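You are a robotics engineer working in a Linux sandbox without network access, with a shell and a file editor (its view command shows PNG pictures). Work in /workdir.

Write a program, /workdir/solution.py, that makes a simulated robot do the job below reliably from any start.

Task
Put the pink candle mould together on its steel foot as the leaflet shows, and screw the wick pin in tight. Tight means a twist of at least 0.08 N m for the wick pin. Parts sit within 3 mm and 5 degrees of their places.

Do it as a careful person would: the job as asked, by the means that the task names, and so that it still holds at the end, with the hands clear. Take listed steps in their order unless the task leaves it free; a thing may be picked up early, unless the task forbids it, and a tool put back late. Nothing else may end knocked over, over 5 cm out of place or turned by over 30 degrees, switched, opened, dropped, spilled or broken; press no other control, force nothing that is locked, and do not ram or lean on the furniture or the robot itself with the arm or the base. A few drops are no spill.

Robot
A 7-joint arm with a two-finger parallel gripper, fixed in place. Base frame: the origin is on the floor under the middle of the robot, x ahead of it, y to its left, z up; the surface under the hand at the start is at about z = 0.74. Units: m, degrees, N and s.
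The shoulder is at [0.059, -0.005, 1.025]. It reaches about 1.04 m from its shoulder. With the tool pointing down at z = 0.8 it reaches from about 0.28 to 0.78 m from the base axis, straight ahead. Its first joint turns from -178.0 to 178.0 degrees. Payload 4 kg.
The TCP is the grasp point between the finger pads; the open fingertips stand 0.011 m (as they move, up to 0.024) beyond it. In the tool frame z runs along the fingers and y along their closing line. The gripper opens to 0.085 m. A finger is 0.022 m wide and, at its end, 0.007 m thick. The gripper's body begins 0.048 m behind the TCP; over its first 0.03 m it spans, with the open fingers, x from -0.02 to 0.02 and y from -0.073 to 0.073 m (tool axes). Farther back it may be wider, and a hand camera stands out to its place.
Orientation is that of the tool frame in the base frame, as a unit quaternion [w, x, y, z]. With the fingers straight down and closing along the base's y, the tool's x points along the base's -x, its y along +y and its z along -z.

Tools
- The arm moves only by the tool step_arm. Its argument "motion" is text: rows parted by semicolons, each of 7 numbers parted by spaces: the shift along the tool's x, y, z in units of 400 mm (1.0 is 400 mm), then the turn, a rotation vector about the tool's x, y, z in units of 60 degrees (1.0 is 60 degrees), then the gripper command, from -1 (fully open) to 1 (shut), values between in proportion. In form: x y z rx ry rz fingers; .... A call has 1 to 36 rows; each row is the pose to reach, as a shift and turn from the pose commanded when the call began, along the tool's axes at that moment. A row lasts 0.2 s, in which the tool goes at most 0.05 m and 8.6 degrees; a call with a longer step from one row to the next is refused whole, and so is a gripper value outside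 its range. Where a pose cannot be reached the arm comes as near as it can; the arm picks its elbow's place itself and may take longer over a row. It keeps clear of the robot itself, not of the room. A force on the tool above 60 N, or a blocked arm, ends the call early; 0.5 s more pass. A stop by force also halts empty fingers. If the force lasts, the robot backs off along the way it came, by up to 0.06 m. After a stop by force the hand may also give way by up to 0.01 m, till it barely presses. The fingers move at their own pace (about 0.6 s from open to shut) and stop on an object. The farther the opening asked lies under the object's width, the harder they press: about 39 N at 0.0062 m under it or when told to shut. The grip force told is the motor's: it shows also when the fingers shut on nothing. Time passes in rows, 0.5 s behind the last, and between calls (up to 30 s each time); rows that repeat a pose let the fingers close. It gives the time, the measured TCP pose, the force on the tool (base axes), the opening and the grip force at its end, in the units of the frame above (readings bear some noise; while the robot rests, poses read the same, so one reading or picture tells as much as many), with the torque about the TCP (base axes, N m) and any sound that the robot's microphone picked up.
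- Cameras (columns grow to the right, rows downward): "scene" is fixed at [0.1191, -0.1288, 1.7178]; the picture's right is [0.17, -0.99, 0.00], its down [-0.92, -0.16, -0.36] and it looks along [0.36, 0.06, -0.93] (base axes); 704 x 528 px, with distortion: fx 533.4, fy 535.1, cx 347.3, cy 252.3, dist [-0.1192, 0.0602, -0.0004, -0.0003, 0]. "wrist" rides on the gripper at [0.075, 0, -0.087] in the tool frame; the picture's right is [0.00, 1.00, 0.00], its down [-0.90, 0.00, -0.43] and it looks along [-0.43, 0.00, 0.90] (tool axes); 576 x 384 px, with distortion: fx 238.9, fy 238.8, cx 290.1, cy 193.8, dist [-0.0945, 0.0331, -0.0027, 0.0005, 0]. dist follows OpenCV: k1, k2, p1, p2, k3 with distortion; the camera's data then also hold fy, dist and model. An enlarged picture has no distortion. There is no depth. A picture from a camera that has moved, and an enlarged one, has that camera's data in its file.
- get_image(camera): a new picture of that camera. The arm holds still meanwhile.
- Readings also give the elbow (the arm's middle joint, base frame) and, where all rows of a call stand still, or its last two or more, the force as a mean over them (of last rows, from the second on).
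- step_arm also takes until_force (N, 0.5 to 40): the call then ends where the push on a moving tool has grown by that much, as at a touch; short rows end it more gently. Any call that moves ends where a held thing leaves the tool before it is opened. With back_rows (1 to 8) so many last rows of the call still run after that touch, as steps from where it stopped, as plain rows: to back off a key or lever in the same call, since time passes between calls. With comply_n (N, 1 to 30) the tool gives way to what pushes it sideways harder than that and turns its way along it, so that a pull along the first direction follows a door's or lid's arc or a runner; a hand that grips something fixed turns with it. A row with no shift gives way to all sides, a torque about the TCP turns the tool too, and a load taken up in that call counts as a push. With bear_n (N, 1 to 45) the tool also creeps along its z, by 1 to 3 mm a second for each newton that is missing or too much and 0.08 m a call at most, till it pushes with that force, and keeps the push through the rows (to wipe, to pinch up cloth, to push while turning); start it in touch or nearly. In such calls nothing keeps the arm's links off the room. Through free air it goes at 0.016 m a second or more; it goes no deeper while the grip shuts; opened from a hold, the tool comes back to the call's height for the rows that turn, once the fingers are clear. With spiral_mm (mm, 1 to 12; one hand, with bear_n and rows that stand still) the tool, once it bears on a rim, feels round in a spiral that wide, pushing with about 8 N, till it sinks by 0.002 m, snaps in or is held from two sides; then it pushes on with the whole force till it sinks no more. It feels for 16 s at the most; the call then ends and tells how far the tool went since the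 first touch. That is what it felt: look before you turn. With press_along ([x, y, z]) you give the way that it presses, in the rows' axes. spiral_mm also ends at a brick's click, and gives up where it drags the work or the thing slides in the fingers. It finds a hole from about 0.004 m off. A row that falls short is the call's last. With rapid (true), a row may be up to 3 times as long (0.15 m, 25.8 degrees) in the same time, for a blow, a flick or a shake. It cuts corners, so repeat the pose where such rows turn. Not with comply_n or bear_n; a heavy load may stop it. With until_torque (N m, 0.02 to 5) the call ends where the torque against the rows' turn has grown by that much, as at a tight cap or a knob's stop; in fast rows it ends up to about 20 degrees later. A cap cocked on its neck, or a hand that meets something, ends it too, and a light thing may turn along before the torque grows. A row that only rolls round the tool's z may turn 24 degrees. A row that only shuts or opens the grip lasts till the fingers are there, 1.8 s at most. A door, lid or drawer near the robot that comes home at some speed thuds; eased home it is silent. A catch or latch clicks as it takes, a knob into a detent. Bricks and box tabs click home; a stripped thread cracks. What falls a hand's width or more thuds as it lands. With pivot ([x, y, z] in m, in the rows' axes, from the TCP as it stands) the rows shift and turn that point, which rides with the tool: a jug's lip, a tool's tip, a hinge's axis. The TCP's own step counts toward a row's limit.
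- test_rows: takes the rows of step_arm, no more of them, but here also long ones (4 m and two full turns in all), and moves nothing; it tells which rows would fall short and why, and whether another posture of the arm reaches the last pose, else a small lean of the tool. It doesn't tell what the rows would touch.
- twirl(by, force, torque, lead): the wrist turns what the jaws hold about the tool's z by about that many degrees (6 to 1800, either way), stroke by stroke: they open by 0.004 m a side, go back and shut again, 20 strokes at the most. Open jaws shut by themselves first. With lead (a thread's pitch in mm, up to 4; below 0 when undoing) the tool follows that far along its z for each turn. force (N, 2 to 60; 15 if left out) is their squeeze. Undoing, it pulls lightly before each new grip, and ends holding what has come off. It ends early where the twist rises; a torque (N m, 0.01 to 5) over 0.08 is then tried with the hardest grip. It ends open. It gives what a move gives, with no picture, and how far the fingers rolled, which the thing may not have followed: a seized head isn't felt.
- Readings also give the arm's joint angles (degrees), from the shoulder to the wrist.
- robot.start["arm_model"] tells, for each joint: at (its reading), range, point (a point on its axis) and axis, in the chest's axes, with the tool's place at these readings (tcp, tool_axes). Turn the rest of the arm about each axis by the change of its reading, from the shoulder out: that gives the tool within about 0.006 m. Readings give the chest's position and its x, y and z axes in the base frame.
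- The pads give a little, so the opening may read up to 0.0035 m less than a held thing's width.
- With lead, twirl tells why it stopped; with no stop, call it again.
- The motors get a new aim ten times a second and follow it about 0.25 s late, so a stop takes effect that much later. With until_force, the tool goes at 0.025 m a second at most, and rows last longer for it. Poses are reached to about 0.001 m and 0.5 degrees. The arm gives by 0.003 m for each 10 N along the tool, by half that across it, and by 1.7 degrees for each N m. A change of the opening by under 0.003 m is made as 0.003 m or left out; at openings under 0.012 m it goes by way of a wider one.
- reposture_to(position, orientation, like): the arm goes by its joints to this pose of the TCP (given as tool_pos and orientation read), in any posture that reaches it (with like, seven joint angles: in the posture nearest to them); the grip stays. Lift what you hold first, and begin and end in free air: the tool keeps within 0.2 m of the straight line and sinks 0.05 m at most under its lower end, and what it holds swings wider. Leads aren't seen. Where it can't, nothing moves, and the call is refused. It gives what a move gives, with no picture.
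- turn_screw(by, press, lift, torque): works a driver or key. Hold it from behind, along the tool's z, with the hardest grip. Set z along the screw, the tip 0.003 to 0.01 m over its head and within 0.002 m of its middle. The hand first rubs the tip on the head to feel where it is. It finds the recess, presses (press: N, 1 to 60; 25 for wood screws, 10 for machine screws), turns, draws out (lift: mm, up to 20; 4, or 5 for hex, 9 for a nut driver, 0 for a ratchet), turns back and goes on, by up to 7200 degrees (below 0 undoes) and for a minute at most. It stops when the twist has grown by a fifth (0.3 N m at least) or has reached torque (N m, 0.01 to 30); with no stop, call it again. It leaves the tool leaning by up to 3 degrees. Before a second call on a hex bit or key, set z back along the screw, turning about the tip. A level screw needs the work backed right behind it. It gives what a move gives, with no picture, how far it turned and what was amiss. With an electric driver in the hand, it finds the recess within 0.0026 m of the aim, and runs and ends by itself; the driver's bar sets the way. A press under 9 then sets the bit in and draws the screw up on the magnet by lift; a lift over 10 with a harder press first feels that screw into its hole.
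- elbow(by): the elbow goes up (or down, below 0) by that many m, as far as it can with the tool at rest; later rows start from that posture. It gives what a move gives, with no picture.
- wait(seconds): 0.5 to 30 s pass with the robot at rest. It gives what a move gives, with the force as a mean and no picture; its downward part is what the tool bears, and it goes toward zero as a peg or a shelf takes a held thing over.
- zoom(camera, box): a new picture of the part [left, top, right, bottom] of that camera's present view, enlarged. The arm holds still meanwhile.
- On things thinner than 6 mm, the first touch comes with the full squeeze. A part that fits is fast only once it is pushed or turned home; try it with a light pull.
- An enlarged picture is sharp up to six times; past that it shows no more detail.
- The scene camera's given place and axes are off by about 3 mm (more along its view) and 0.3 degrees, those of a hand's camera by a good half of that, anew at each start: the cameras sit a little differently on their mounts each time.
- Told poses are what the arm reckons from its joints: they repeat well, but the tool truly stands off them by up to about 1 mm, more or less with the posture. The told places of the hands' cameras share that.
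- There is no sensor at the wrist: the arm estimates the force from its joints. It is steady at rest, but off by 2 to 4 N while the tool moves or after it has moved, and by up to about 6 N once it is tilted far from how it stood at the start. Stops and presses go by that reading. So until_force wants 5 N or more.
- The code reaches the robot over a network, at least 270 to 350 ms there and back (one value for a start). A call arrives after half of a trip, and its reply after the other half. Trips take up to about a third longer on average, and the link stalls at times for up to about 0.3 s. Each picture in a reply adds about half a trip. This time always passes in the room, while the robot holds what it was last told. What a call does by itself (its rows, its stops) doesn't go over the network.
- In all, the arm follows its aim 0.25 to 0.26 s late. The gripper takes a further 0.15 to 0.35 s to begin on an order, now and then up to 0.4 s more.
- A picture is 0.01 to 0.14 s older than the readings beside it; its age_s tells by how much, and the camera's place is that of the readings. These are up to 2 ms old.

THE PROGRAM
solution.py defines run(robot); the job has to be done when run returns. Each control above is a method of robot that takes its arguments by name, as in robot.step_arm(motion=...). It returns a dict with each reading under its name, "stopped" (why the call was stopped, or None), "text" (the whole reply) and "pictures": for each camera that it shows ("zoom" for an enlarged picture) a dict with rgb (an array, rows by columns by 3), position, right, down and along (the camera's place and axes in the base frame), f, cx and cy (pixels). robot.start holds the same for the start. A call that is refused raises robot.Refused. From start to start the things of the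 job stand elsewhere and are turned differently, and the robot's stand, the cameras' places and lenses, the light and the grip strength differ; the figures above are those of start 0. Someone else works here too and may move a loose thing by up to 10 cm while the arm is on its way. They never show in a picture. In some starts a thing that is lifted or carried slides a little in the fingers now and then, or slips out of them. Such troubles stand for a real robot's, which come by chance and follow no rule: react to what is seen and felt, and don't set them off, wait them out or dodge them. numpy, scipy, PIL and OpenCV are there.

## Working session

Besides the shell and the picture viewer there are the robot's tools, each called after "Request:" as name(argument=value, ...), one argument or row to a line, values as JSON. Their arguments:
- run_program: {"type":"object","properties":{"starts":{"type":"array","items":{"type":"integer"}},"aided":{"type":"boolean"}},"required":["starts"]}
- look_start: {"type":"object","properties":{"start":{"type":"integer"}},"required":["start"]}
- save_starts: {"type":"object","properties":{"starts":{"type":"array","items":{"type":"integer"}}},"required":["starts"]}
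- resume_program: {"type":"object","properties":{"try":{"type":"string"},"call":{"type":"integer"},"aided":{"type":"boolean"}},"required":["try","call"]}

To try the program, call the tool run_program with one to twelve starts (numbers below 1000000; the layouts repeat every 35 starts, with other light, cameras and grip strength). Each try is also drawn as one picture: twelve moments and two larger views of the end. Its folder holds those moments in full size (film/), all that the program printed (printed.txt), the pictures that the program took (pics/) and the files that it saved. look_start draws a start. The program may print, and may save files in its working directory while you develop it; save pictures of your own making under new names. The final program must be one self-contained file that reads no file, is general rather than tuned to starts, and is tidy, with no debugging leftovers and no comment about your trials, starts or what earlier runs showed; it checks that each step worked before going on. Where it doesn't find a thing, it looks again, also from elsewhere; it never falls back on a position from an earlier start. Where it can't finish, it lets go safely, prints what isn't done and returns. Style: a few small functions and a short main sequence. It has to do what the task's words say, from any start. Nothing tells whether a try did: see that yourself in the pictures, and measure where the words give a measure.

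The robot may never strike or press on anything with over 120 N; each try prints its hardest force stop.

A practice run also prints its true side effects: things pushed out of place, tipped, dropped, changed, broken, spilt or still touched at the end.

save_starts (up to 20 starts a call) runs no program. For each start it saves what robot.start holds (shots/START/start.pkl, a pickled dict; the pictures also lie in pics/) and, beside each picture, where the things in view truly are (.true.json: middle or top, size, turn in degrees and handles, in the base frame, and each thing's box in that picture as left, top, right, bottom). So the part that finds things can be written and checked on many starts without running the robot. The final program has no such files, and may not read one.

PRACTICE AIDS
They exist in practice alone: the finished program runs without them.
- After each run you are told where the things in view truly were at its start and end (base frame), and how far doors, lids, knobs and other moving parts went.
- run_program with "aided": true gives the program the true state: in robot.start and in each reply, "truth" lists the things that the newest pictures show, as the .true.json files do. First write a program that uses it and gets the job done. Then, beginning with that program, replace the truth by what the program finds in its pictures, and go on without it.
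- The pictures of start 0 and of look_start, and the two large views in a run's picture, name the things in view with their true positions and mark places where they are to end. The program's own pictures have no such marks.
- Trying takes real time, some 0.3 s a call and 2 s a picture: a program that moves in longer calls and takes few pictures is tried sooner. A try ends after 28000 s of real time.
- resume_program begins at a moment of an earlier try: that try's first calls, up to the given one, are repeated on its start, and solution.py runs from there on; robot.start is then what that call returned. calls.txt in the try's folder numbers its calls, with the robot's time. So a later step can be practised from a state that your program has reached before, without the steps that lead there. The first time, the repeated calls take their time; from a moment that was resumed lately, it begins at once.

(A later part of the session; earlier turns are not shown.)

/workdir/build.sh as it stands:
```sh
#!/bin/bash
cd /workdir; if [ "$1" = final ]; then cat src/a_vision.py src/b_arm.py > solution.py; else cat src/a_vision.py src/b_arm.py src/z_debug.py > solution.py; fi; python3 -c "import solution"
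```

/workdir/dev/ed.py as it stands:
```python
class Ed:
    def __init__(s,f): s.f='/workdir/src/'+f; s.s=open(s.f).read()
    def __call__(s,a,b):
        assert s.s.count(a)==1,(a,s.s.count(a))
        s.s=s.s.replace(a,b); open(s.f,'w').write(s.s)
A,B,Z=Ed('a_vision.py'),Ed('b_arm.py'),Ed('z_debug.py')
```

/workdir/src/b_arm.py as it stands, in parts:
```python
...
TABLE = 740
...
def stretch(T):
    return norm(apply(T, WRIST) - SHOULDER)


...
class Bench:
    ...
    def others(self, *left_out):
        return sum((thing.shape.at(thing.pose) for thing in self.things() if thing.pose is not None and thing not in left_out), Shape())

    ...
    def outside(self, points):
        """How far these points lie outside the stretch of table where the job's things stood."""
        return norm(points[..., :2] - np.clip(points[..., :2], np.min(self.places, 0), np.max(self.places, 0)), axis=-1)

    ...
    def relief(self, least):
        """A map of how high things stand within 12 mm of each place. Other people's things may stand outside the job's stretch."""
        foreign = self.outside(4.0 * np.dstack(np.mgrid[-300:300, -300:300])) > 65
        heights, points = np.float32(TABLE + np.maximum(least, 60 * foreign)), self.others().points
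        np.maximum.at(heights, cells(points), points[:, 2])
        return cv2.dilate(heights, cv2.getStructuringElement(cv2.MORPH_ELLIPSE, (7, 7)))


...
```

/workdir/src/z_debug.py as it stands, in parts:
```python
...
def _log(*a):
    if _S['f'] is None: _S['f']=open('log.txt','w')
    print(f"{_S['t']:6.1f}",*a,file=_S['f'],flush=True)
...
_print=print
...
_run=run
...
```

Request:
run_program(
  starts=[35,36,37,38,39,40,41,42,43,44,45,46],
)

```text
start 35: the program crashed; ended at 0 s after 1 calls; force stops 0; side effects: none; picture: runs/022_start35/film.png
truly, at the start (base frame, m): pink mould half middle [0.4, -0.163, 0.786], turned 120.0 degrees; pink mould half middle [0.482, 0.026, 0.786], turned 70.0 degrees; blue mould band middle [0.587, 0.006, 0.746], turned 82.0 degrees; yellow mould band middle [0.425, -0.062, 0.746], turned 59.0 degrees; red mould band middle [0.415, -0.31, 0.746], turned 11.0 degrees; mould funnel middle [0.514, -0.301, 0.754], turned -43.0 degrees; wick pin middle [0.57, 0.128, 0.82], turned 14.0 degrees
truly, at the end (base frame, m): pink mould half middle [0.4, -0.163, 0.786], turned 120.0 degrees; pink mould half middle [0.482, 0.026, 0.786], turned 70.0 degrees; blue mould band middle [0.587, 0.006, 0.746], turned 82.0 degrees; yellow mould band middle [0.425, -0.062, 0.746], turned 59.0 degrees; red mould band middle [0.415, -0.31, 0.746], turned 11.0 degrees; mould funnel middle [0.514, -0.301, 0.754], turned -43.0 degrees; wick pin middle [0.57, 0.128, 0.82], turned 14.0 degrees
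Traceback (most recent call last):
  File "solution.py", line 1229, in run
    else: _run(robot)
          ~~~~^^^^^^^
  File "solution.py", line 1121, in run
    assemble(arm, bench)
    ~~~~~~~~^^^^^^^^^^^^
  File "solution.py", line 1107, in assemble
    survey(arm, bench)
    ~~~~~~^^^^^^^^^^^^
  File "solution.py", line 856, in survey
    travel(arm, bench, pose(*shift) @ HOME)
    ~~~~~~^^^^^^^^^^^^^^^^^^^^^^^^^^^^^^^^^
  File "solution.py", line 756, in travel
    places = bent_way(poses, body, bench.relief(150), (0, 0))
                                   ~~~~~~~~~~~~^^^^^
  File "solution.py", line 712, in relief
    foreign = self.outside(4.0 * np.dstack(np.mgrid[-300:300, -300:300])) > 65
              ~~~~~~~~~~~~^^^^^^^^^^^^^^^^^^^^^^^^^^^^^^^^^^^^^^^^^^^^^^^
  File "solution.py", line 698, in outside
    return norm(points[..., :2] - np.clip(points[..., :2], np.min(self.places, 0), np.max(self.places, 0)), axis=-1)
                                                           ~~~~~~^^^^^^^^^^^^^^^^
ValueError: zero-size array to reduction operation minimum which has no identity

start 36: the program crashed; ended at 1 s after 1 calls; force stops 0; side effects: none; picture: runs/022_start36/film.png
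truly, at the start (base frame, m): pink mould half middle [0.585, -0.308, 0.786], turned 160.0 degrees; pink mould half middle [0.643, 0.171, 0.786], turned -151.0 degrees; blue mould band middle [0.63, 0.044, 0.746], turned -180.0 degrees; yellow mould band middle [0.684, -0.065, 0.746], turned 166.0 degrees; red mould band middle [0.596, -0.063, 0.746], turned 53.0 degrees; mould funnel middle [0.727, -0.368, 0.754], turned 35.0 degrees; wick pin middle [0.733, 0.031, 0.82], turned 17.0 degrees
truly, at the end (base frame, m): pink mould half middle [0.585, -0.308, 0.786], turned 160.0 degrees; pink mould half middle [0.643, 0.171, 0.786], turned -151.0 degrees; blue mould band middle [0.63, 0.044, 0.746], turned -180.0 degrees; yellow mould band middle [0.684, -0.065, 0.746], turned 166.0 degrees; red mould band middle [0.596, -0.063, 0.746], turned 53.0 degrees; mould funnel middle [0.727, -0.368, 0.754], turned 35.0 degrees; wick pin middle [0.733, 0.031, 0.82], turned 17.0 degrees
Traceback (most recent call last):
  File "solution.py", line 1229, in run
    else: _run(robot)
          ~~~~^^^^^^^
  File "solution.py", line 1121, in run
    assemble(arm, bench)
    ~~~~~~~~^^^^^^^^^^^^
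  File "solution.py", line 1107, in assemble
    survey(arm, bench)
    ~~~~~~^^^^^^^^^^^^
  File "solution.py", line 856, in survey
    travel(arm, bench, pose(*shift) @ HOME)
    ~~~~~~^^^^^^^^^^^^^^^^^^^^^^^^^^^^^^^^^
  File "solution.py", line 756, in travel
    places = bent_way(poses, body, bench.relief(150), (0, 0))
                                   ~~~~~~~~~~~~^^^^^
  File "solution.py", line 712, in relief
    foreign = self.outside(4.0 * np.dstack(np.mgrid[-300:300, -300:300])) > 65
              ~~~~~~~~~~~~^^^^^^^^^^^^^^^^^^^^^^^^^^^^^^^^^^^^^^^^^^^^^^^
  File "solution.py", line 698, in outside
    return norm(points[..., :2] - np.clip(points[..., :2], np.min(self.places, 0), np.max(self.places, 0)), axis=-1)
                                                           ~~~~~~^^^^^^^^^^^^^^^^
ValueError: zero-size array to reduction operation minimum which has no identity

start 37: the program crashed; ended at 1 s after 1 calls; force stops 0; side effects: none; picture: runs/022_start37/film.png
truly, at the start (base frame, m): pink mould half middle [0.597, -0.36, 0.786], turned -169.0 degrees; pink mould half middle [0.672, 0.006, 0.786], turned -86.0 degrees; blue mould band middle [0.48, -0.05, 0.746], turned 75.0 degrees; yellow mould band middle [0.684, -0.325, 0.746], turned 134.0 degrees; red mould band middle [0.476, -0.174, 0.746], turned -133.0 degrees; mould funnel middle [0.453, -0.295, 0.754], turned 126.0 degrees; wick pin middle [0.564, 0.056, 0.82], turned -27.0 degrees; pin stand middle [0.565, 0.058, 0.767], turned -117.0 degrees; steel mould foot middle [0.608, -0.185, 0.757], turned -90.0 degrees
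truly, at the end (base frame, m): pink mould half middle [0.597, -0.36, 0.786], turned -169.0 degrees; pink mould half middle [0.672, 0.006, 0.786], turned -86.0 degrees; blue mould band middle [0.48, -0.05, 0.746], turned 75.0 degrees; yellow mould band middle [0.684, -0.325, 0.746], turned 134.0 degrees; red mould band middle [0.476, -0.174, 0.746], turned -133.0 degrees; mould funnel middle [0.453, -0.295, 0.754], turned 126.0 degrees; wick pin middle [0.564, 0.056, 0.82], turned -27.0 degrees; pin stand middle [0.565, 0.058, 0.767], turned -117.0 degrees; steel mould foot middle [0.608, -0.185, 0.757], turned -90.0 degrees
Traceback (most recent call last):
  File "solution.py", line 1229, in run
    else: _run(robot)
          ~~~~^^^^^^^
  File "solution.py", line 1121, in run
    assemble(arm, bench)
    ~~~~~~~~^^^^^^^^^^^^
  File "solution.py", line 1107, in assemble
    survey(arm, bench)
    ~~~~~~^^^^^^^^^^^^
  File "solution.py", line 856, in survey
    travel(arm, bench, pose(*shift) @ HOME)
    ~~~~~~^^^^^^^^^^^^^^^^^^^^^^^^^^^^^^^^^
  File "solution.py", line 756, in travel
    places = bent_way(poses, body, bench.relief(150), (0, 0))
                                   ~~~~~~~~~~~~^^^^^
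  File "solution.py", line 712, in relief
    foreign = self.outside(4.0 * np.dstack(np.mgrid[-300:300, -300:300])) > 65
              ~~~~~~~~~~~~^^^^^^^^^^^^^^^^^^^^^^^^^^^^^^^^^^^^^^^^^^^^^^^
  File "solution.py", line 698, in outside
    return norm(points[..., :2] - np.clip(points[..., :2], np.min(self.places, 0), np.max(self.places, 0)), axis=-1)
                                                           ~~~~~~^^^^^^^^^^^^^^^^
ValueError: zero-size array to reduction operation minimum which has no identity

start 38: the program crashed; ended at 1 s after 1 calls; force stops 0; side effects: none; picture: runs/022_start38/film.png
truly, at the start (base frame, m): pink mould half middle [0.661, -0.15, 0.786], turned -45.0 degrees; pink mould half middle [0.693, 0.152, 0.786], turned 42.0 degrees; blue mould band middle [0.542, 0.15, 0.746], turned 0.0 degrees; yellow mould band middle [0.457, -0.234, 0.746], turned -9.0 degrees; red mould band middle [0.457, 0.138, 0.746], turned 136.0 degrees; mould funnel middle [0.482, -0.055, 0.754], turned -120.0 degrees; wick pin middle [0.539, 0.245, 0.82], turned 25.0 degrees; pin stand middle [0.538, 0.246, 0.767], turned -65.0 degrees
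truly, at the end (base frame, m): pink mould half middle [0.661, -0.15, 0.786], turned -45.0 degrees; pink mould half middle [0.693, 0.152, 0.786], turned 42.0 degrees; blue mould band middle [0.542, 0.15, 0.746], turned 0.0 degrees; yellow mould band middle [0.457, -0.234, 0.746], turned -9.0 degrees; red mould band middle [0.457, 0.138, 0.746], turned 136.0 degrees; mould funnel middle [0.482, -0.055, 0.754], turned -120.0 degrees; wick pin middle [0.539, 0.245, 0.82], turned 25.0 degrees; pin stand middle [0.538, 0.246, 0.767], turned -65.0 degrees
Traceback (most recent call last):
  File "solution.py", line 1229, in run
    else: _run(robot)
          ~~~~^^^^^^^
  File "solution.py", line 1121, in run
    assemble(arm, bench)
    ~~~~~~~~^^^^^^^^^^^^
  File "solution.py", line 1107, in assemble
    survey(arm, bench)
    ~~~~~~^^^^^^^^^^^^
  File "solution.py", line 856, in survey
    travel(arm, bench, pose(*shift) @ HOME)
    ~~~~~~^^^^^^^^^^^^^^^^^^^^^^^^^^^^^^^^^
  File "solution.py", line 756, in travel
    places = bent_way(poses, body, bench.relief(150), (0, 0))
                                   ~~~~~~~~~~~~^^^^^
  File "solution.py", line 712, in relief
    foreign = self.outside(4.0 * np.dstack(np.mgrid[-300:300, -300:300])) > 65
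              ~~~~~~~~~~~~^^^^^^^^^^^^^^^^^^^^^^^^^^^^^^^^^^^^^^^^^^^^^^^
  File "solution.py", line 698, in outside
    return norm(points[..., :2] - np.clip(points[..., :2], np.min(self.places, 0), np.max(self.places, 0)), axis=-1)
                                                           ~~~~~~^^^^^^^^^^^^^^^^
ValueError: zero-size array to reduction operation minimum which has no identity

start 39: the program crashed; ended at 1 s after 1 calls; force stops 0; side effects: none; picture: runs/022_start39/film.png
truly, at the start (base frame, m): pink mould half middle [0.709, -0.278, 0.786], turned 92.0 degrees; pink mould half middle [0.59, 0.025, 0.786], turned 34.0 degrees; blue mould band middle [0.482, -0.01, 0.746], turned -64.0 degrees; yellow mould band middle [0.726, -0.173, 0.746], turned 89.0 degrees; red mould band middle [0.699, 0.012, 0.746], turned 170.0 degrees; mould funnel middle [0.475, -0.301, 0.754], turned 127.0 degrees; wick pin middle [0.56, 0.119, 0.82], turned -14.0 degrees; pin stand middle [0.56, 0.121, 0.767], turned -104.0 degrees; steel mould foot middle [0.608, -0.135, 0.757], turned -90.0 degrees
truly, at the end (base frame, m): pink mould half middle [0.709, -0.278, 0.786], turned 92.0 degrees; pink mould half middle [0.59, 0.025, 0.786], turned 34.0 degrees; blue mould band middle [0.482, -0.01, 0.746], turned -64.0 degrees; yellow mould band middle [0.726, -0.173, 0.746], turned 89.0 degrees; red mould band middle [0.699, 0.012, 0.746], turned 170.0 degrees; mould funnel middle [0.475, -0.301, 0.754], turned 127.0 degrees; wick pin middle [0.56, 0.119, 0.82], turned -14.0 degrees; pin stand middle [0.56, 0.121, 0.767], turned -104.0 degrees; steel mould foot middle [0.608, -0.135, 0.757], turned -90.0 degrees
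Traceback (most recent call last):
  File "solution.py", line 1229, in run
    else: _run(robot)
          ~~~~^^^^^^^
  File "solution.py", line 1121, in run
    assemble(arm, bench)
    ~~~~~~~~^^^^^^^^^^^^
  File "solution.py", line 1107, in assemble
    survey(arm, bench)
    ~~~~~~^^^^^^^^^^^^
  File "solution.py", line 856, in survey
    travel(arm, bench, pose(*shift) @ HOME)
    ~~~~~~^^^^^^^^^^^^^^^^^^^^^^^^^^^^^^^^^
  File "solution.py", line 756, in travel
    places = bent_way(poses, body, bench.relief(150), (0, 0))
                                   ~~~~~~~~~~~~^^^^^
  File "solution.py", line 712, in relief
    foreign = self.outside(4.0 * np.dstack(np.mgrid[-300:300, -300:300])) > 65
              ~~~~~~~~~~~~^^^^^^^^^^^^^^^^^^^^^^^^^^^^^^^^^^^^^^^^^^^^^^^
  File "solution.py", line 698, in outside
    return norm(points[..., :2] - np.clip(points[..., :2], np.min(self.places, 0), np.max(self.places, 0)), axis=-1)
                                                           ~~~~~~^^^^^^^^^^^^^^^^
ValueError: zero-size array to reduction operation minimum which has no identity

start 40: the program crashed; ended at 1 s after 1 calls; force stops 0; side effects: none; picture: runs/022_start40/film.png
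truly, at the start (base frame, m): pink mould half middle [0.579, 0.053, 0.786], turned 111.0 degrees; pink mould half middle [0.763, -0.171, 0.786], turned 5.0 degrees; blue mould band middle [0.55, 0.144, 0.746], turned -127.0 degrees; yellow mould band middle [0.506, -0.135, 0.746], turned 101.0 degrees; red mould band middle [0.49, 0.05, 0.746], turned 23.0 degrees; mould funnel middle [0.578, -0.229, 0.754], turned -31.0 degrees; wick pin middle [0.7, 0.139, 0.82], turned -5.0 degrees
truly, at the end (base frame, m): pink mould half middle [0.579, 0.053, 0.786], turned 111.0 degrees; pink mould half middle [0.763, -0.171, 0.786], turned 5.0 degrees; blue mould band middle [0.55, 0.144, 0.746], turned -127.0 degrees; yellow mould band middle [0.506, -0.135, 0.746], turned 101.0 degrees; red mould band middle [0.49, 0.05, 0.746], turned 23.0 degrees; mould funnel middle [0.578, -0.229, 0.754], turned -31.0 degrees; wick pin middle [0.7, 0.139, 0.82], turned -5.0 degrees
Traceback (most recent call last):
  File "solution.py", line 1229, in run
    else: _run(robot)
          ~~~~^^^^^^^
  File "solution.py", line 1121, in run
    assemble(arm, bench)
    ~~~~~~~~^^^^^^^^^^^^
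  File "solution.py", line 1107, in assemble
    survey(arm, bench)
    ~~~~~~^^^^^^^^^^^^
  File "solution.py", line 856, in survey
    travel(arm, bench, pose(*shift) @ HOME)
    ~~~~~~^^^^^^^^^^^^^^^^^^^^^^^^^^^^^^^^^
  File "solution.py", line 756, in travel
    places = bent_way(poses, body, bench.relief(150), (0, 0))
                                   ~~~~~~~~~~~~^^^^^
  File "solution.py", line 712, in relief
    foreign = self.outside(4.0 * np.dstack(np.mgrid[-300:300, -300:300])) > 65
              ~~~~~~~~~~~~^^^^^^^^^^^^^^^^^^^^^^^^^^^^^^^^^^^^^^^^^^^^^^^
  File "solution.py", line 698, in outside
    return norm(points[..., :2] - np.clip(points[..., :2], np.min(self.places, 0), np.max(self.places, 0)), axis=-1)
                                                           ~~~~~~^^^^^^^^^^^^^^^^
ValueError: zero-size array to reduction operation minimum which has no identity

start 41: the program crashed; ended at 1 s after 1 calls; force stops 0; side effects: none; picture: runs/022_start41/film.png
truly, at the start (base frame, m): pink mould half middle [0.52, 0.005, 0.786], turned -6.0 degrees; pink mould half middle [0.719, 0.158, 0.786], turned -155.0 degrees; blue mould band middle [0.461, 0.148, 0.746], turned -24.0 degrees; yellow mould band middle [0.526, -0.231, 0.746], turned -70.0 degrees; red mould band middle [0.724, 0.039, 0.746], turned 6.0 degrees; mould funnel middle [0.719, -0.097, 0.754], turned -133.0 degrees; wick pin middle [0.56, 0.177, 0.82], turned -13.0 degrees; pin stand middle [0.56, 0.179, 0.767], turned -103.0 degrees
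truly, at the end (base frame, m): pink mould half middle [0.52, 0.005, 0.786], turned -6.0 degrees; pink mould half middle [0.719, 0.158, 0.786], turned -155.0 degrees; blue mould band middle [0.461, 0.148, 0.746], turned -24.0 degrees; yellow mould band middle [0.526, -0.231, 0.746], turned -70.0 degrees; red mould band middle [0.724, 0.039, 0.746], turned 6.0 degrees; mould funnel middle [0.719, -0.097, 0.754], turned -133.0 degrees; wick pin middle [0.56, 0.177, 0.82], turned -13.0 degrees; pin stand middle [0.56, 0.179, 0.767], turned -103.0 degrees
Traceback (most recent call last):
  File "solution.py", line 1229, in run
    else: _run(robot)
          ~~~~^^^^^^^
  File "solution.py", line 1121, in run
    assemble(arm, bench)
    ~~~~~~~~^^^^^^^^^^^^
  File "solution.py", line 1107, in assemble
    survey(arm, bench)
    ~~~~~~^^^^^^^^^^^^
  File "solution.py", line 856, in survey
    travel(arm, bench, pose(*shift) @ HOME)
    ~~~~~~^^^^^^^^^^^^^^^^^^^^^^^^^^^^^^^^^
  File "solution.py", line 756, in travel
    places = bent_way(poses, body, bench.relief(150), (0, 0))
                                   ~~~~~~~~~~~~^^^^^
  File "solution.py", line 712, in relief
    foreign = self.outside(4.0 * np.dstack(np.mgrid[-300:300, -300:300])) > 65
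              ~~~~~~~~~~~~^^^^^^^^^^^^^^^^^^^^^^^^^^^^^^^^^^^^^^^^^^^^^^^
  File "solution.py", line 698, in outside
    return norm(points[..., :2] - np.clip(points[..., :2], np.min(self.places, 0), np.max(self.places, 0)), axis=-1)
                                                           ~~~~~~^^^^^^^^^^^^^^^^
ValueError: zero-size array to reduction operation minimum which has no identity

start 42: the program crashed; ended at 1 s after 1 calls; force stops 0; side effects: none; picture: runs/022_start42/film.png
truly, at the start (base frame, m): pink mould half middle [0.731, -0.202, 0.786], turned 136.0 degrees; pink mould half middle [0.7, 0.034, 0.786], turned -103.0 degrees; blue mould band middle [0.567, -0.054, 0.746], turned 118.0 degrees; yellow mould band middle [0.59, -0.195, 0.746], turned -144.0 degrees; red mould band middle [0.772, 0.123, 0.746], turned 112.0 degrees; mould funnel middle [0.586, -0.297, 0.754], turned -72.0 degrees; wick pin middle [0.631, 0.115, 0.82], turned 4.0 degrees
truly, at the end (base frame, m): pink mould half middle [0.731, -0.202, 0.786], turned 136.0 degrees; pink mould half middle [0.7, 0.034, 0.786], turned -103.0 degrees; blue mould band middle [0.567, -0.054, 0.746], turned 118.0 degrees; yellow mould band middle [0.59, -0.195, 0.746], turned -144.0 degrees; red mould band middle [0.772, 0.123, 0.746], turned 112.0 degrees; mould funnel middle [0.586, -0.297, 0.754], turned -72.0 degrees; wick pin middle [0.631, 0.115, 0.82], turned 4.0 degrees
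Traceback (most recent call last):
  File "solution.py", line 1229, in run
    else: _run(robot)
          ~~~~^^^^^^^
  File "solution.py", line 1121, in run
    assemble(arm, bench)
    ~~~~~~~~^^^^^^^^^^^^
  File "solution.py", line 1107, in assemble
    survey(arm, bench)
    ~~~~~~^^^^^^^^^^^^
  File "solution.py", line 856, in survey
    travel(arm, bench, pose(*shift) @ HOME)
    ~~~~~~^^^^^^^^^^^^^^^^^^^^^^^^^^^^^^^^^
  File "solution.py", line 756, in travel
    places = bent_way(poses, body, bench.relief(150), (0, 0))
                                   ~~~~~~~~~~~~^^^^^
  File "solution.py", line 712, in relief
    foreign = self.outside(4.0 * np.dstack(np.mgrid[-300:300, -300:300])) > 65
              ~~~~~~~~~~~~^^^^^^^^^^^^^^^^^^^^^^^^^^^^^^^^^^^^^^^^^^^^^^^
  File "solution.py", line 698, in outside
    return norm(points[..., :2] - np.clip(points[..., :2], np.min(self.places, 0), np.max(self.places, 0)), axis=-1)
                                                           ~~~~~~^^^^^^^^^^^^^^^^
ValueError: zero-size array to reduction operation minimum which has no identity

start 43: the program crashed; ended at 0 s after 1 calls; force stops 0; side effects: none; picture: runs/022_start43/film.png
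truly, at the start (base frame, m): pink mould half middle [0.814, -0.298, 0.786], turned 174.0 degrees; pink mould half middle [0.587, -0.255, 0.786], turned -58.0 degrees; blue mould band middle [0.566, 0.002, 0.746], turned -107.0 degrees; yellow mould band middle [0.672, -0.285, 0.746], turned 176.0 degrees; red mould band middle [0.52, -0.165, 0.746], turned -68.0 degrees; mould funnel middle [0.514, -0.378, 0.754], turned 103.0 degrees; wick pin middle [0.661, 0.139, 0.82], turned 1.0 degrees; steel mould foot middle [0.658, -0.135, 0.757], turned -90.0 degrees; pin stand middle [0.66, 0.141, 0.767], turned -89.0 degrees
truly, at the end (base frame, m): pink mould half middle [0.814, -0.298, 0.786], turned 174.0 degrees; pink mould half middle [0.587, -0.255, 0.786], turned -58.0 degrees; blue mould band middle [0.566, 0.002, 0.746], turned -107.0 degrees; yellow mould band middle [0.672, -0.285, 0.746], turned 176.0 degrees; red mould band middle [0.52, -0.165, 0.746], turned -68.0 degrees; mould funnel middle [0.514, -0.378, 0.754], turned 103.0 degrees; wick pin middle [0.661, 0.139, 0.82], turned 1.0 degrees; steel mould foot middle [0.658, -0.135, 0.757], turned -90.0 degrees; pin stand middle [0.66, 0.141, 0.767], turned -89.0 degrees
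Traceback (most recent call last):
  File "solution.py", line 1229, in run
    else: _run(robot)
          ~~~~^^^^^^^
  File "solution.py", line 1121, in run
    assemble(arm, bench)
    ~~~~~~~~^^^^^^^^^^^^
  File "solution.py", line 1107, in assemble
    survey(arm, bench)
    ~~~~~~^^^^^^^^^^^^
  File "solution.py", line 856, in survey
    travel(arm, bench, pose(*shift) @ HOME)
    ~~~~~~^^^^^^^^^^^^^^^^^^^^^^^^^^^^^^^^^
  File "solution.py", line 756, in travel
    places = bent_way(poses, body, bench.relief(150), (0, 0))
                                   ~~~~~~~~~~~~^^^^^
  File "solution.py", line 712, in relief
    foreign = self.outside(4.0 * np.dstack(np.mgrid[-300:300, -300:300])) > 65
              ~~~~~~~~~~~~^^^^^^^^^^^^^^^^^^^^^^^^^^^^^^^^^^^^^^^^^^^^^^^
  File "solution.py", line 698, in outside
    return norm(points[..., :2] - np.clip(points[..., :2], np.min(self.places, 0), np.max(self.places, 0)), axis=-1)
                                                           ~~~~~~^^^^^^^^^^^^^^^^
ValueError: zero-size array to reduction operation minimum which has no identity

start 44: the program crashed; ended at 1 s after 1 calls; force stops 0; side effects: none; picture: runs/022_start44/film.png
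truly, at the start (base frame, m): pink mould half middle [0.758, -0.085, 0.786], turned 39.0 degrees; pink mould half middle [0.675, 0.01, 0.786], turned -20.0 degrees; blue mould band middle [0.518, 0.083, 0.746], turned 44.0 degrees; yellow mould band middle [0.543, -0.189, 0.746], turned -110.0 degrees; red mould band middle [0.522, -0.086, 0.746], turned 167.0 degrees; mould funnel middle [0.558, -0.324, 0.754], turned 152.0 degrees; wick pin middle [0.638, 0.106, 0.82], turned 25.0 degrees; steel mould foot middle [0.658, -0.135, 0.757], turned -90.0 degrees; pin stand middle [0.636, 0.107, 0.767], turned -65.0 degrees
truly, at the end (base frame, m): pink mould half middle [0.758, -0.085, 0.786], turned 39.0 degrees; pink mould half middle [0.675, 0.01, 0.786], turned -20.0 degrees; blue mould band middle [0.518, 0.083, 0.746], turned 44.0 degrees; yellow mould band middle [0.543, -0.189, 0.746], turned -110.0 degrees; red mould band middle [0.522, -0.086, 0.746], turned 167.0 degrees; mould funnel middle [0.558, -0.324, 0.754], turned 152.0 degrees; wick pin middle [0.638, 0.106, 0.82], turned 25.0 degrees; steel mould foot middle [0.658, -0.135, 0.757], turned -90.0 degrees; pin stand middle [0.636, 0.107, 0.767], turned -65.0 degrees
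Traceback (most recent call last):
  File "solution.py", line 1229, in run
    else: _run(robot)
          ~~~~^^^^^^^
  File "solution.py", line 1121, in run
    assemble(arm, bench)
    ~~~~~~~~^^^^^^^^^^^^
  File "solution.py", line 1107, in assemble
    survey(arm, bench)
    ~~~~~~^^^^^^^^^^^^
  File "solution.py", line 856, in survey
    travel(arm, bench, pose(*shift) @ HOME)
    ~~~~~~^^^^^^^^^^^^^^^^^^^^^^^^^^^^^^^^^
  File "solution.py", line 756, in travel
    places = bent_way(poses, body, bench.relief(150), (0, 0))
                                   ~~~~~~~~~~~~^^^^^
  File "solution.py", line 712, in relief
    foreign = self.outside(4.0 * np.dstack(np.mgrid[-300:300, -300:300])) > 65
              ~~~~~~~~~~~~^^^^^^^^^^^^^^^^^^^^^^^^^^^^^^^^^^^^^^^^^^^^^^^
  File "solution.py", line 698, in outside
    return norm(points[..., :2] - np.clip(points[..., :2], np.min(self.places, 0), np.max(self.places, 0)), axis=-1)
                                                           ~~~~~~^^^^^^^^^^^^^^^^
ValueError: zero-size array to reduction operation minimum which has no identity

start 45: the program crashed; ended at 0 s after 1 calls; force stops 0; side effects: none; picture: runs/022_start45/film.png
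truly, at the start (base frame, m): pink mould half middle [0.738, -0.244, 0.786], turned -70.0 degrees; pink mould half middle [0.576, 0.075, 0.786], turned 117.0 degrees; blue mould band middle [0.461, 0.104, 0.746], turned 139.0 degrees; yellow mould band middle [0.609, -0.226, 0.746], turned 76.0 degrees; red mould band middle [0.477, 0.01, 0.746], turned 80.0 degrees; mould funnel middle [0.489, -0.188, 0.754], turned 22.0 degrees; wick pin middle [0.621, 0.17, 0.82], turned 32.0 degrees; pin stand middle [0.62, 0.171, 0.767], turned -58.0 degrees
truly, at the end (base frame, m): pink mould half middle [0.738, -0.244, 0.786], turned -70.0 degrees; pink mould half middle [0.576, 0.075, 0.786], turned 117.0 degrees; blue mould band middle [0.461, 0.104, 0.746], turned 139.0 degrees; yellow mould band middle [0.609, -0.226, 0.746], turned 76.0 degrees; red mould band middle [0.477, 0.01, 0.746], turned 80.0 degrees; mould funnel middle [0.489, -0.188, 0.754], turned 22.0 degrees; wick pin middle [0.621, 0.17, 0.82], turned 32.0 degrees; pin stand middle [0.62, 0.171, 0.767], turned -58.0 degrees
Traceback (most recent call last):
  File "solution.py", line 1229, in run
    else: _run(robot)
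          ~~~~^^^^^^^
  File "solution.py", line 1121, in run
    assemble(arm, bench)
    ~~~~~~~~^^^^^^^^^^^^
  File "solution.py", line 1107, in assemble
    survey(arm, bench)
    ~~~~~~^^^^^^^^^^^^
  File "solution.py", line 856, in survey
    travel(arm, bench, pose(*shift) @ HOME)
    ~~~~~~^^^^^^^^^^^^^^^^^^^^^^^^^^^^^^^^^
  File "solution.py", line 756, in travel
    places = bent_way(poses, body, bench.relief(150), (0, 0))
                                   ~~~~~~~~~~~~^^^^^
  File "solution.py", line 712, in relief
    foreign = self.outside(4.0 * np.dstack(np.mgrid[-300:300, -300:300])) > 65
              ~~~~~~~~~~~~^^^^^^^^^^^^^^^^^^^^^^^^^^^^^^^^^^^^^^^^^^^^^^^
  File "solution.py", line 698, in outside
    return norm(points[..., :2] - np.clip(points[..., :2], np.min(self.places, 0), np.max(self.places, 0)), axis=-1)
                                                           ~~~~~~^^^^^^^^^^^^^^^^
ValueError: zero-size array to reduction operation minimum which has no identity

start 46: the program crashed; ended at 0 s after 1 calls; force stops 0; side effects: none; picture: runs/022_start46/film.png
truly, at the start (base frame, m): pink mould half middle [0.66, -0.239, 0.786], turned -76.0 degrees; pink mould half middle [0.442, 0.048, 0.786], turned -177.0 degrees; blue mould band middle [0.411, -0.066, 0.746], turned -116.0 degrees; yellow mould band middle [0.439, -0.18, 0.746], turned -156.0 degrees; red mould band middle [0.588, 0.012, 0.746], turned 7.0 degrees; mould funnel middle [0.607, -0.311, 0.754], turned 119.0 degrees; wick pin middle [0.521, 0.105, 0.82], turned 4.0 degrees; pin stand middle [0.52, 0.106, 0.767], turned -86.0 degrees
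truly, at the end (base frame, m): pink mould half middle [0.66, -0.239, 0.786], turned -76.0 degrees; pink mould half middle [0.442, 0.048, 0.786], turned -177.0 degrees; blue mould band middle [0.411, -0.066, 0.746], turned -116.0 degrees; yellow mould band middle [0.439, -0.18, 0.746], turned -156.0 degrees; red mould band middle [0.588, 0.012, 0.746], turned 7.0 degrees; mould funnel middle [0.607, -0.311, 0.754], turned 119.0 degrees; wick pin middle [0.521, 0.105, 0.82], turned 4.0 degrees; pin stand middle [0.52, 0.106, 0.767], turned -86.0 degrees
Traceback (most recent call last):
  File "solution.py", line 1229, in run
    else: _run(robot)
          ~~~~^^^^^^^
  File "solution.py", line 1121, in run
    assemble(arm, bench)
    ~~~~~~~~^^^^^^^^^^^^
  File "solution.py", line 1107, in assemble
    survey(arm, bench)
    ~~~~~~^^^^^^^^^^^^
  File "solution.py", line 856, in survey
    travel(arm, bench, pose(*shift) @ HOME)
    ~~~~~~^^^^^^^^^^^^^^^^^^^^^^^^^^^^^^^^^
  File "solution.py", line 756, in travel
    places = bent_way(poses, body, bench.relief(150), (0, 0))
                                   ~~~~~~~~~~~~^^^^^
  File "solution.py", line 712, in relief
    foreign = self.outside(4.0 * np.dstack(np.mgrid[-300:300, -300:300])) > 65
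              ~~~~~~~~~~~~^^^^^^^^^^^^^^^^^^^^^^^^^^^^^^^^^^^^^^^^^^^^^^^
  File "solution.py", line 698, in outside
    return norm(points[..., :2] - np.clip(points[..., :2], np.min(self.places, 0), np.max(self.places, 0)), axis=-1)
                                                           ~~~~~~^^^^^^^^^^^^^^^^
ValueError: zero-size array to reduction operation minimum which has no identity
```

```bash
cd /workdir/dev; cat > e.py <<'E'
from ed import *
B('''        """A map of how high things stand within 12 mm of each place. Other people's things may stand outside the job's stretch."""
        foreign = self.outside(4.0 * np.dstack(np.mgrid[-300:300, -300:300])) > 65
        heights, points = np.float32(TABLE + np.maximum(least, 60 * foreign)), self.others().points
''','''        """A map of how high things stand within 12 mm of each place."""
        heights, points = np.full((600, 600), TABLE + least, np.float32), self.others().points
        if self.places:                 # farther out there may be other people's things
            heights[self.outside(4.0 * np.dstack(np.mgrid[-300:300, -300:300])) > 65] = TABLE + max(least, 60)
''')
Z("    else: _run(robot)\n","""    else:
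        try: _run(robot)
        except Exception as e:
            import traceback; _log(traceback.format_exc()); _print('CRASH',repr(e)[:100])
""")
E
python3 e.py; cd ..; ./build.sh
```

```text
(no output)
```

Request:
run_program(
  starts=[35],
)

```text
start 35: the program ran to its end; ended at 556 s after 174 calls; force stops 0; side effects: none; picture: runs/023_start35/film.png
truly, at the start (base frame, m): pink mould half middle [0.4, -0.163, 0.786], turned 120.0 degrees; pink mould half middle [0.482, 0.026, 0.786], turned 70.0 degrees; blue mould band middle [0.587, 0.006, 0.746], turned 82.0 degrees; yellow mould band middle [0.425, -0.062, 0.746], turned 59.0 degrees; red mould band middle [0.415, -0.31, 0.746], turned 11.0 degrees; mould funnel middle [0.514, -0.301, 0.754], turned -43.0 degrees; wick pin middle [0.57, 0.128, 0.82], turned 14.0 degrees
truly, at the end (base frame, m): pink mould half middle [0.559, -0.121, 0.802], turned 90.0 degrees; pink mould half middle [0.559, -0.15, 0.802], turned -90.0 degrees; blue mould band middle [0.559, -0.135, 0.792], turned 90.0 degrees; yellow mould band middle [0.559, -0.135, 0.812], turned 90.0 degrees; red mould band middle [0.558, -0.135, 0.832], turned 90.0 degrees; mould funnel middle [0.558, -0.135, 0.854], turned -90.0 degrees; wick pin middle [0.558, -0.135, 0.828], turned -29.0 degrees; steel mould foot middle [0.558, -0.135, 0.757], turned -90.0 degrees; leaflet middle [0.793, -0.055, 0.873], turned -95.0 degrees; pin stand middle [0.569, 0.129, 0.767], turned -76.0 degrees; clear ribboned lid middle [0.61, -0.462, 0.767], turned 1.0 degrees; orange hexagon wax melt middle [0.453, -0.5, 0.751], turned -73.0 degrees
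The mould is together and the wick pin is tight.
```

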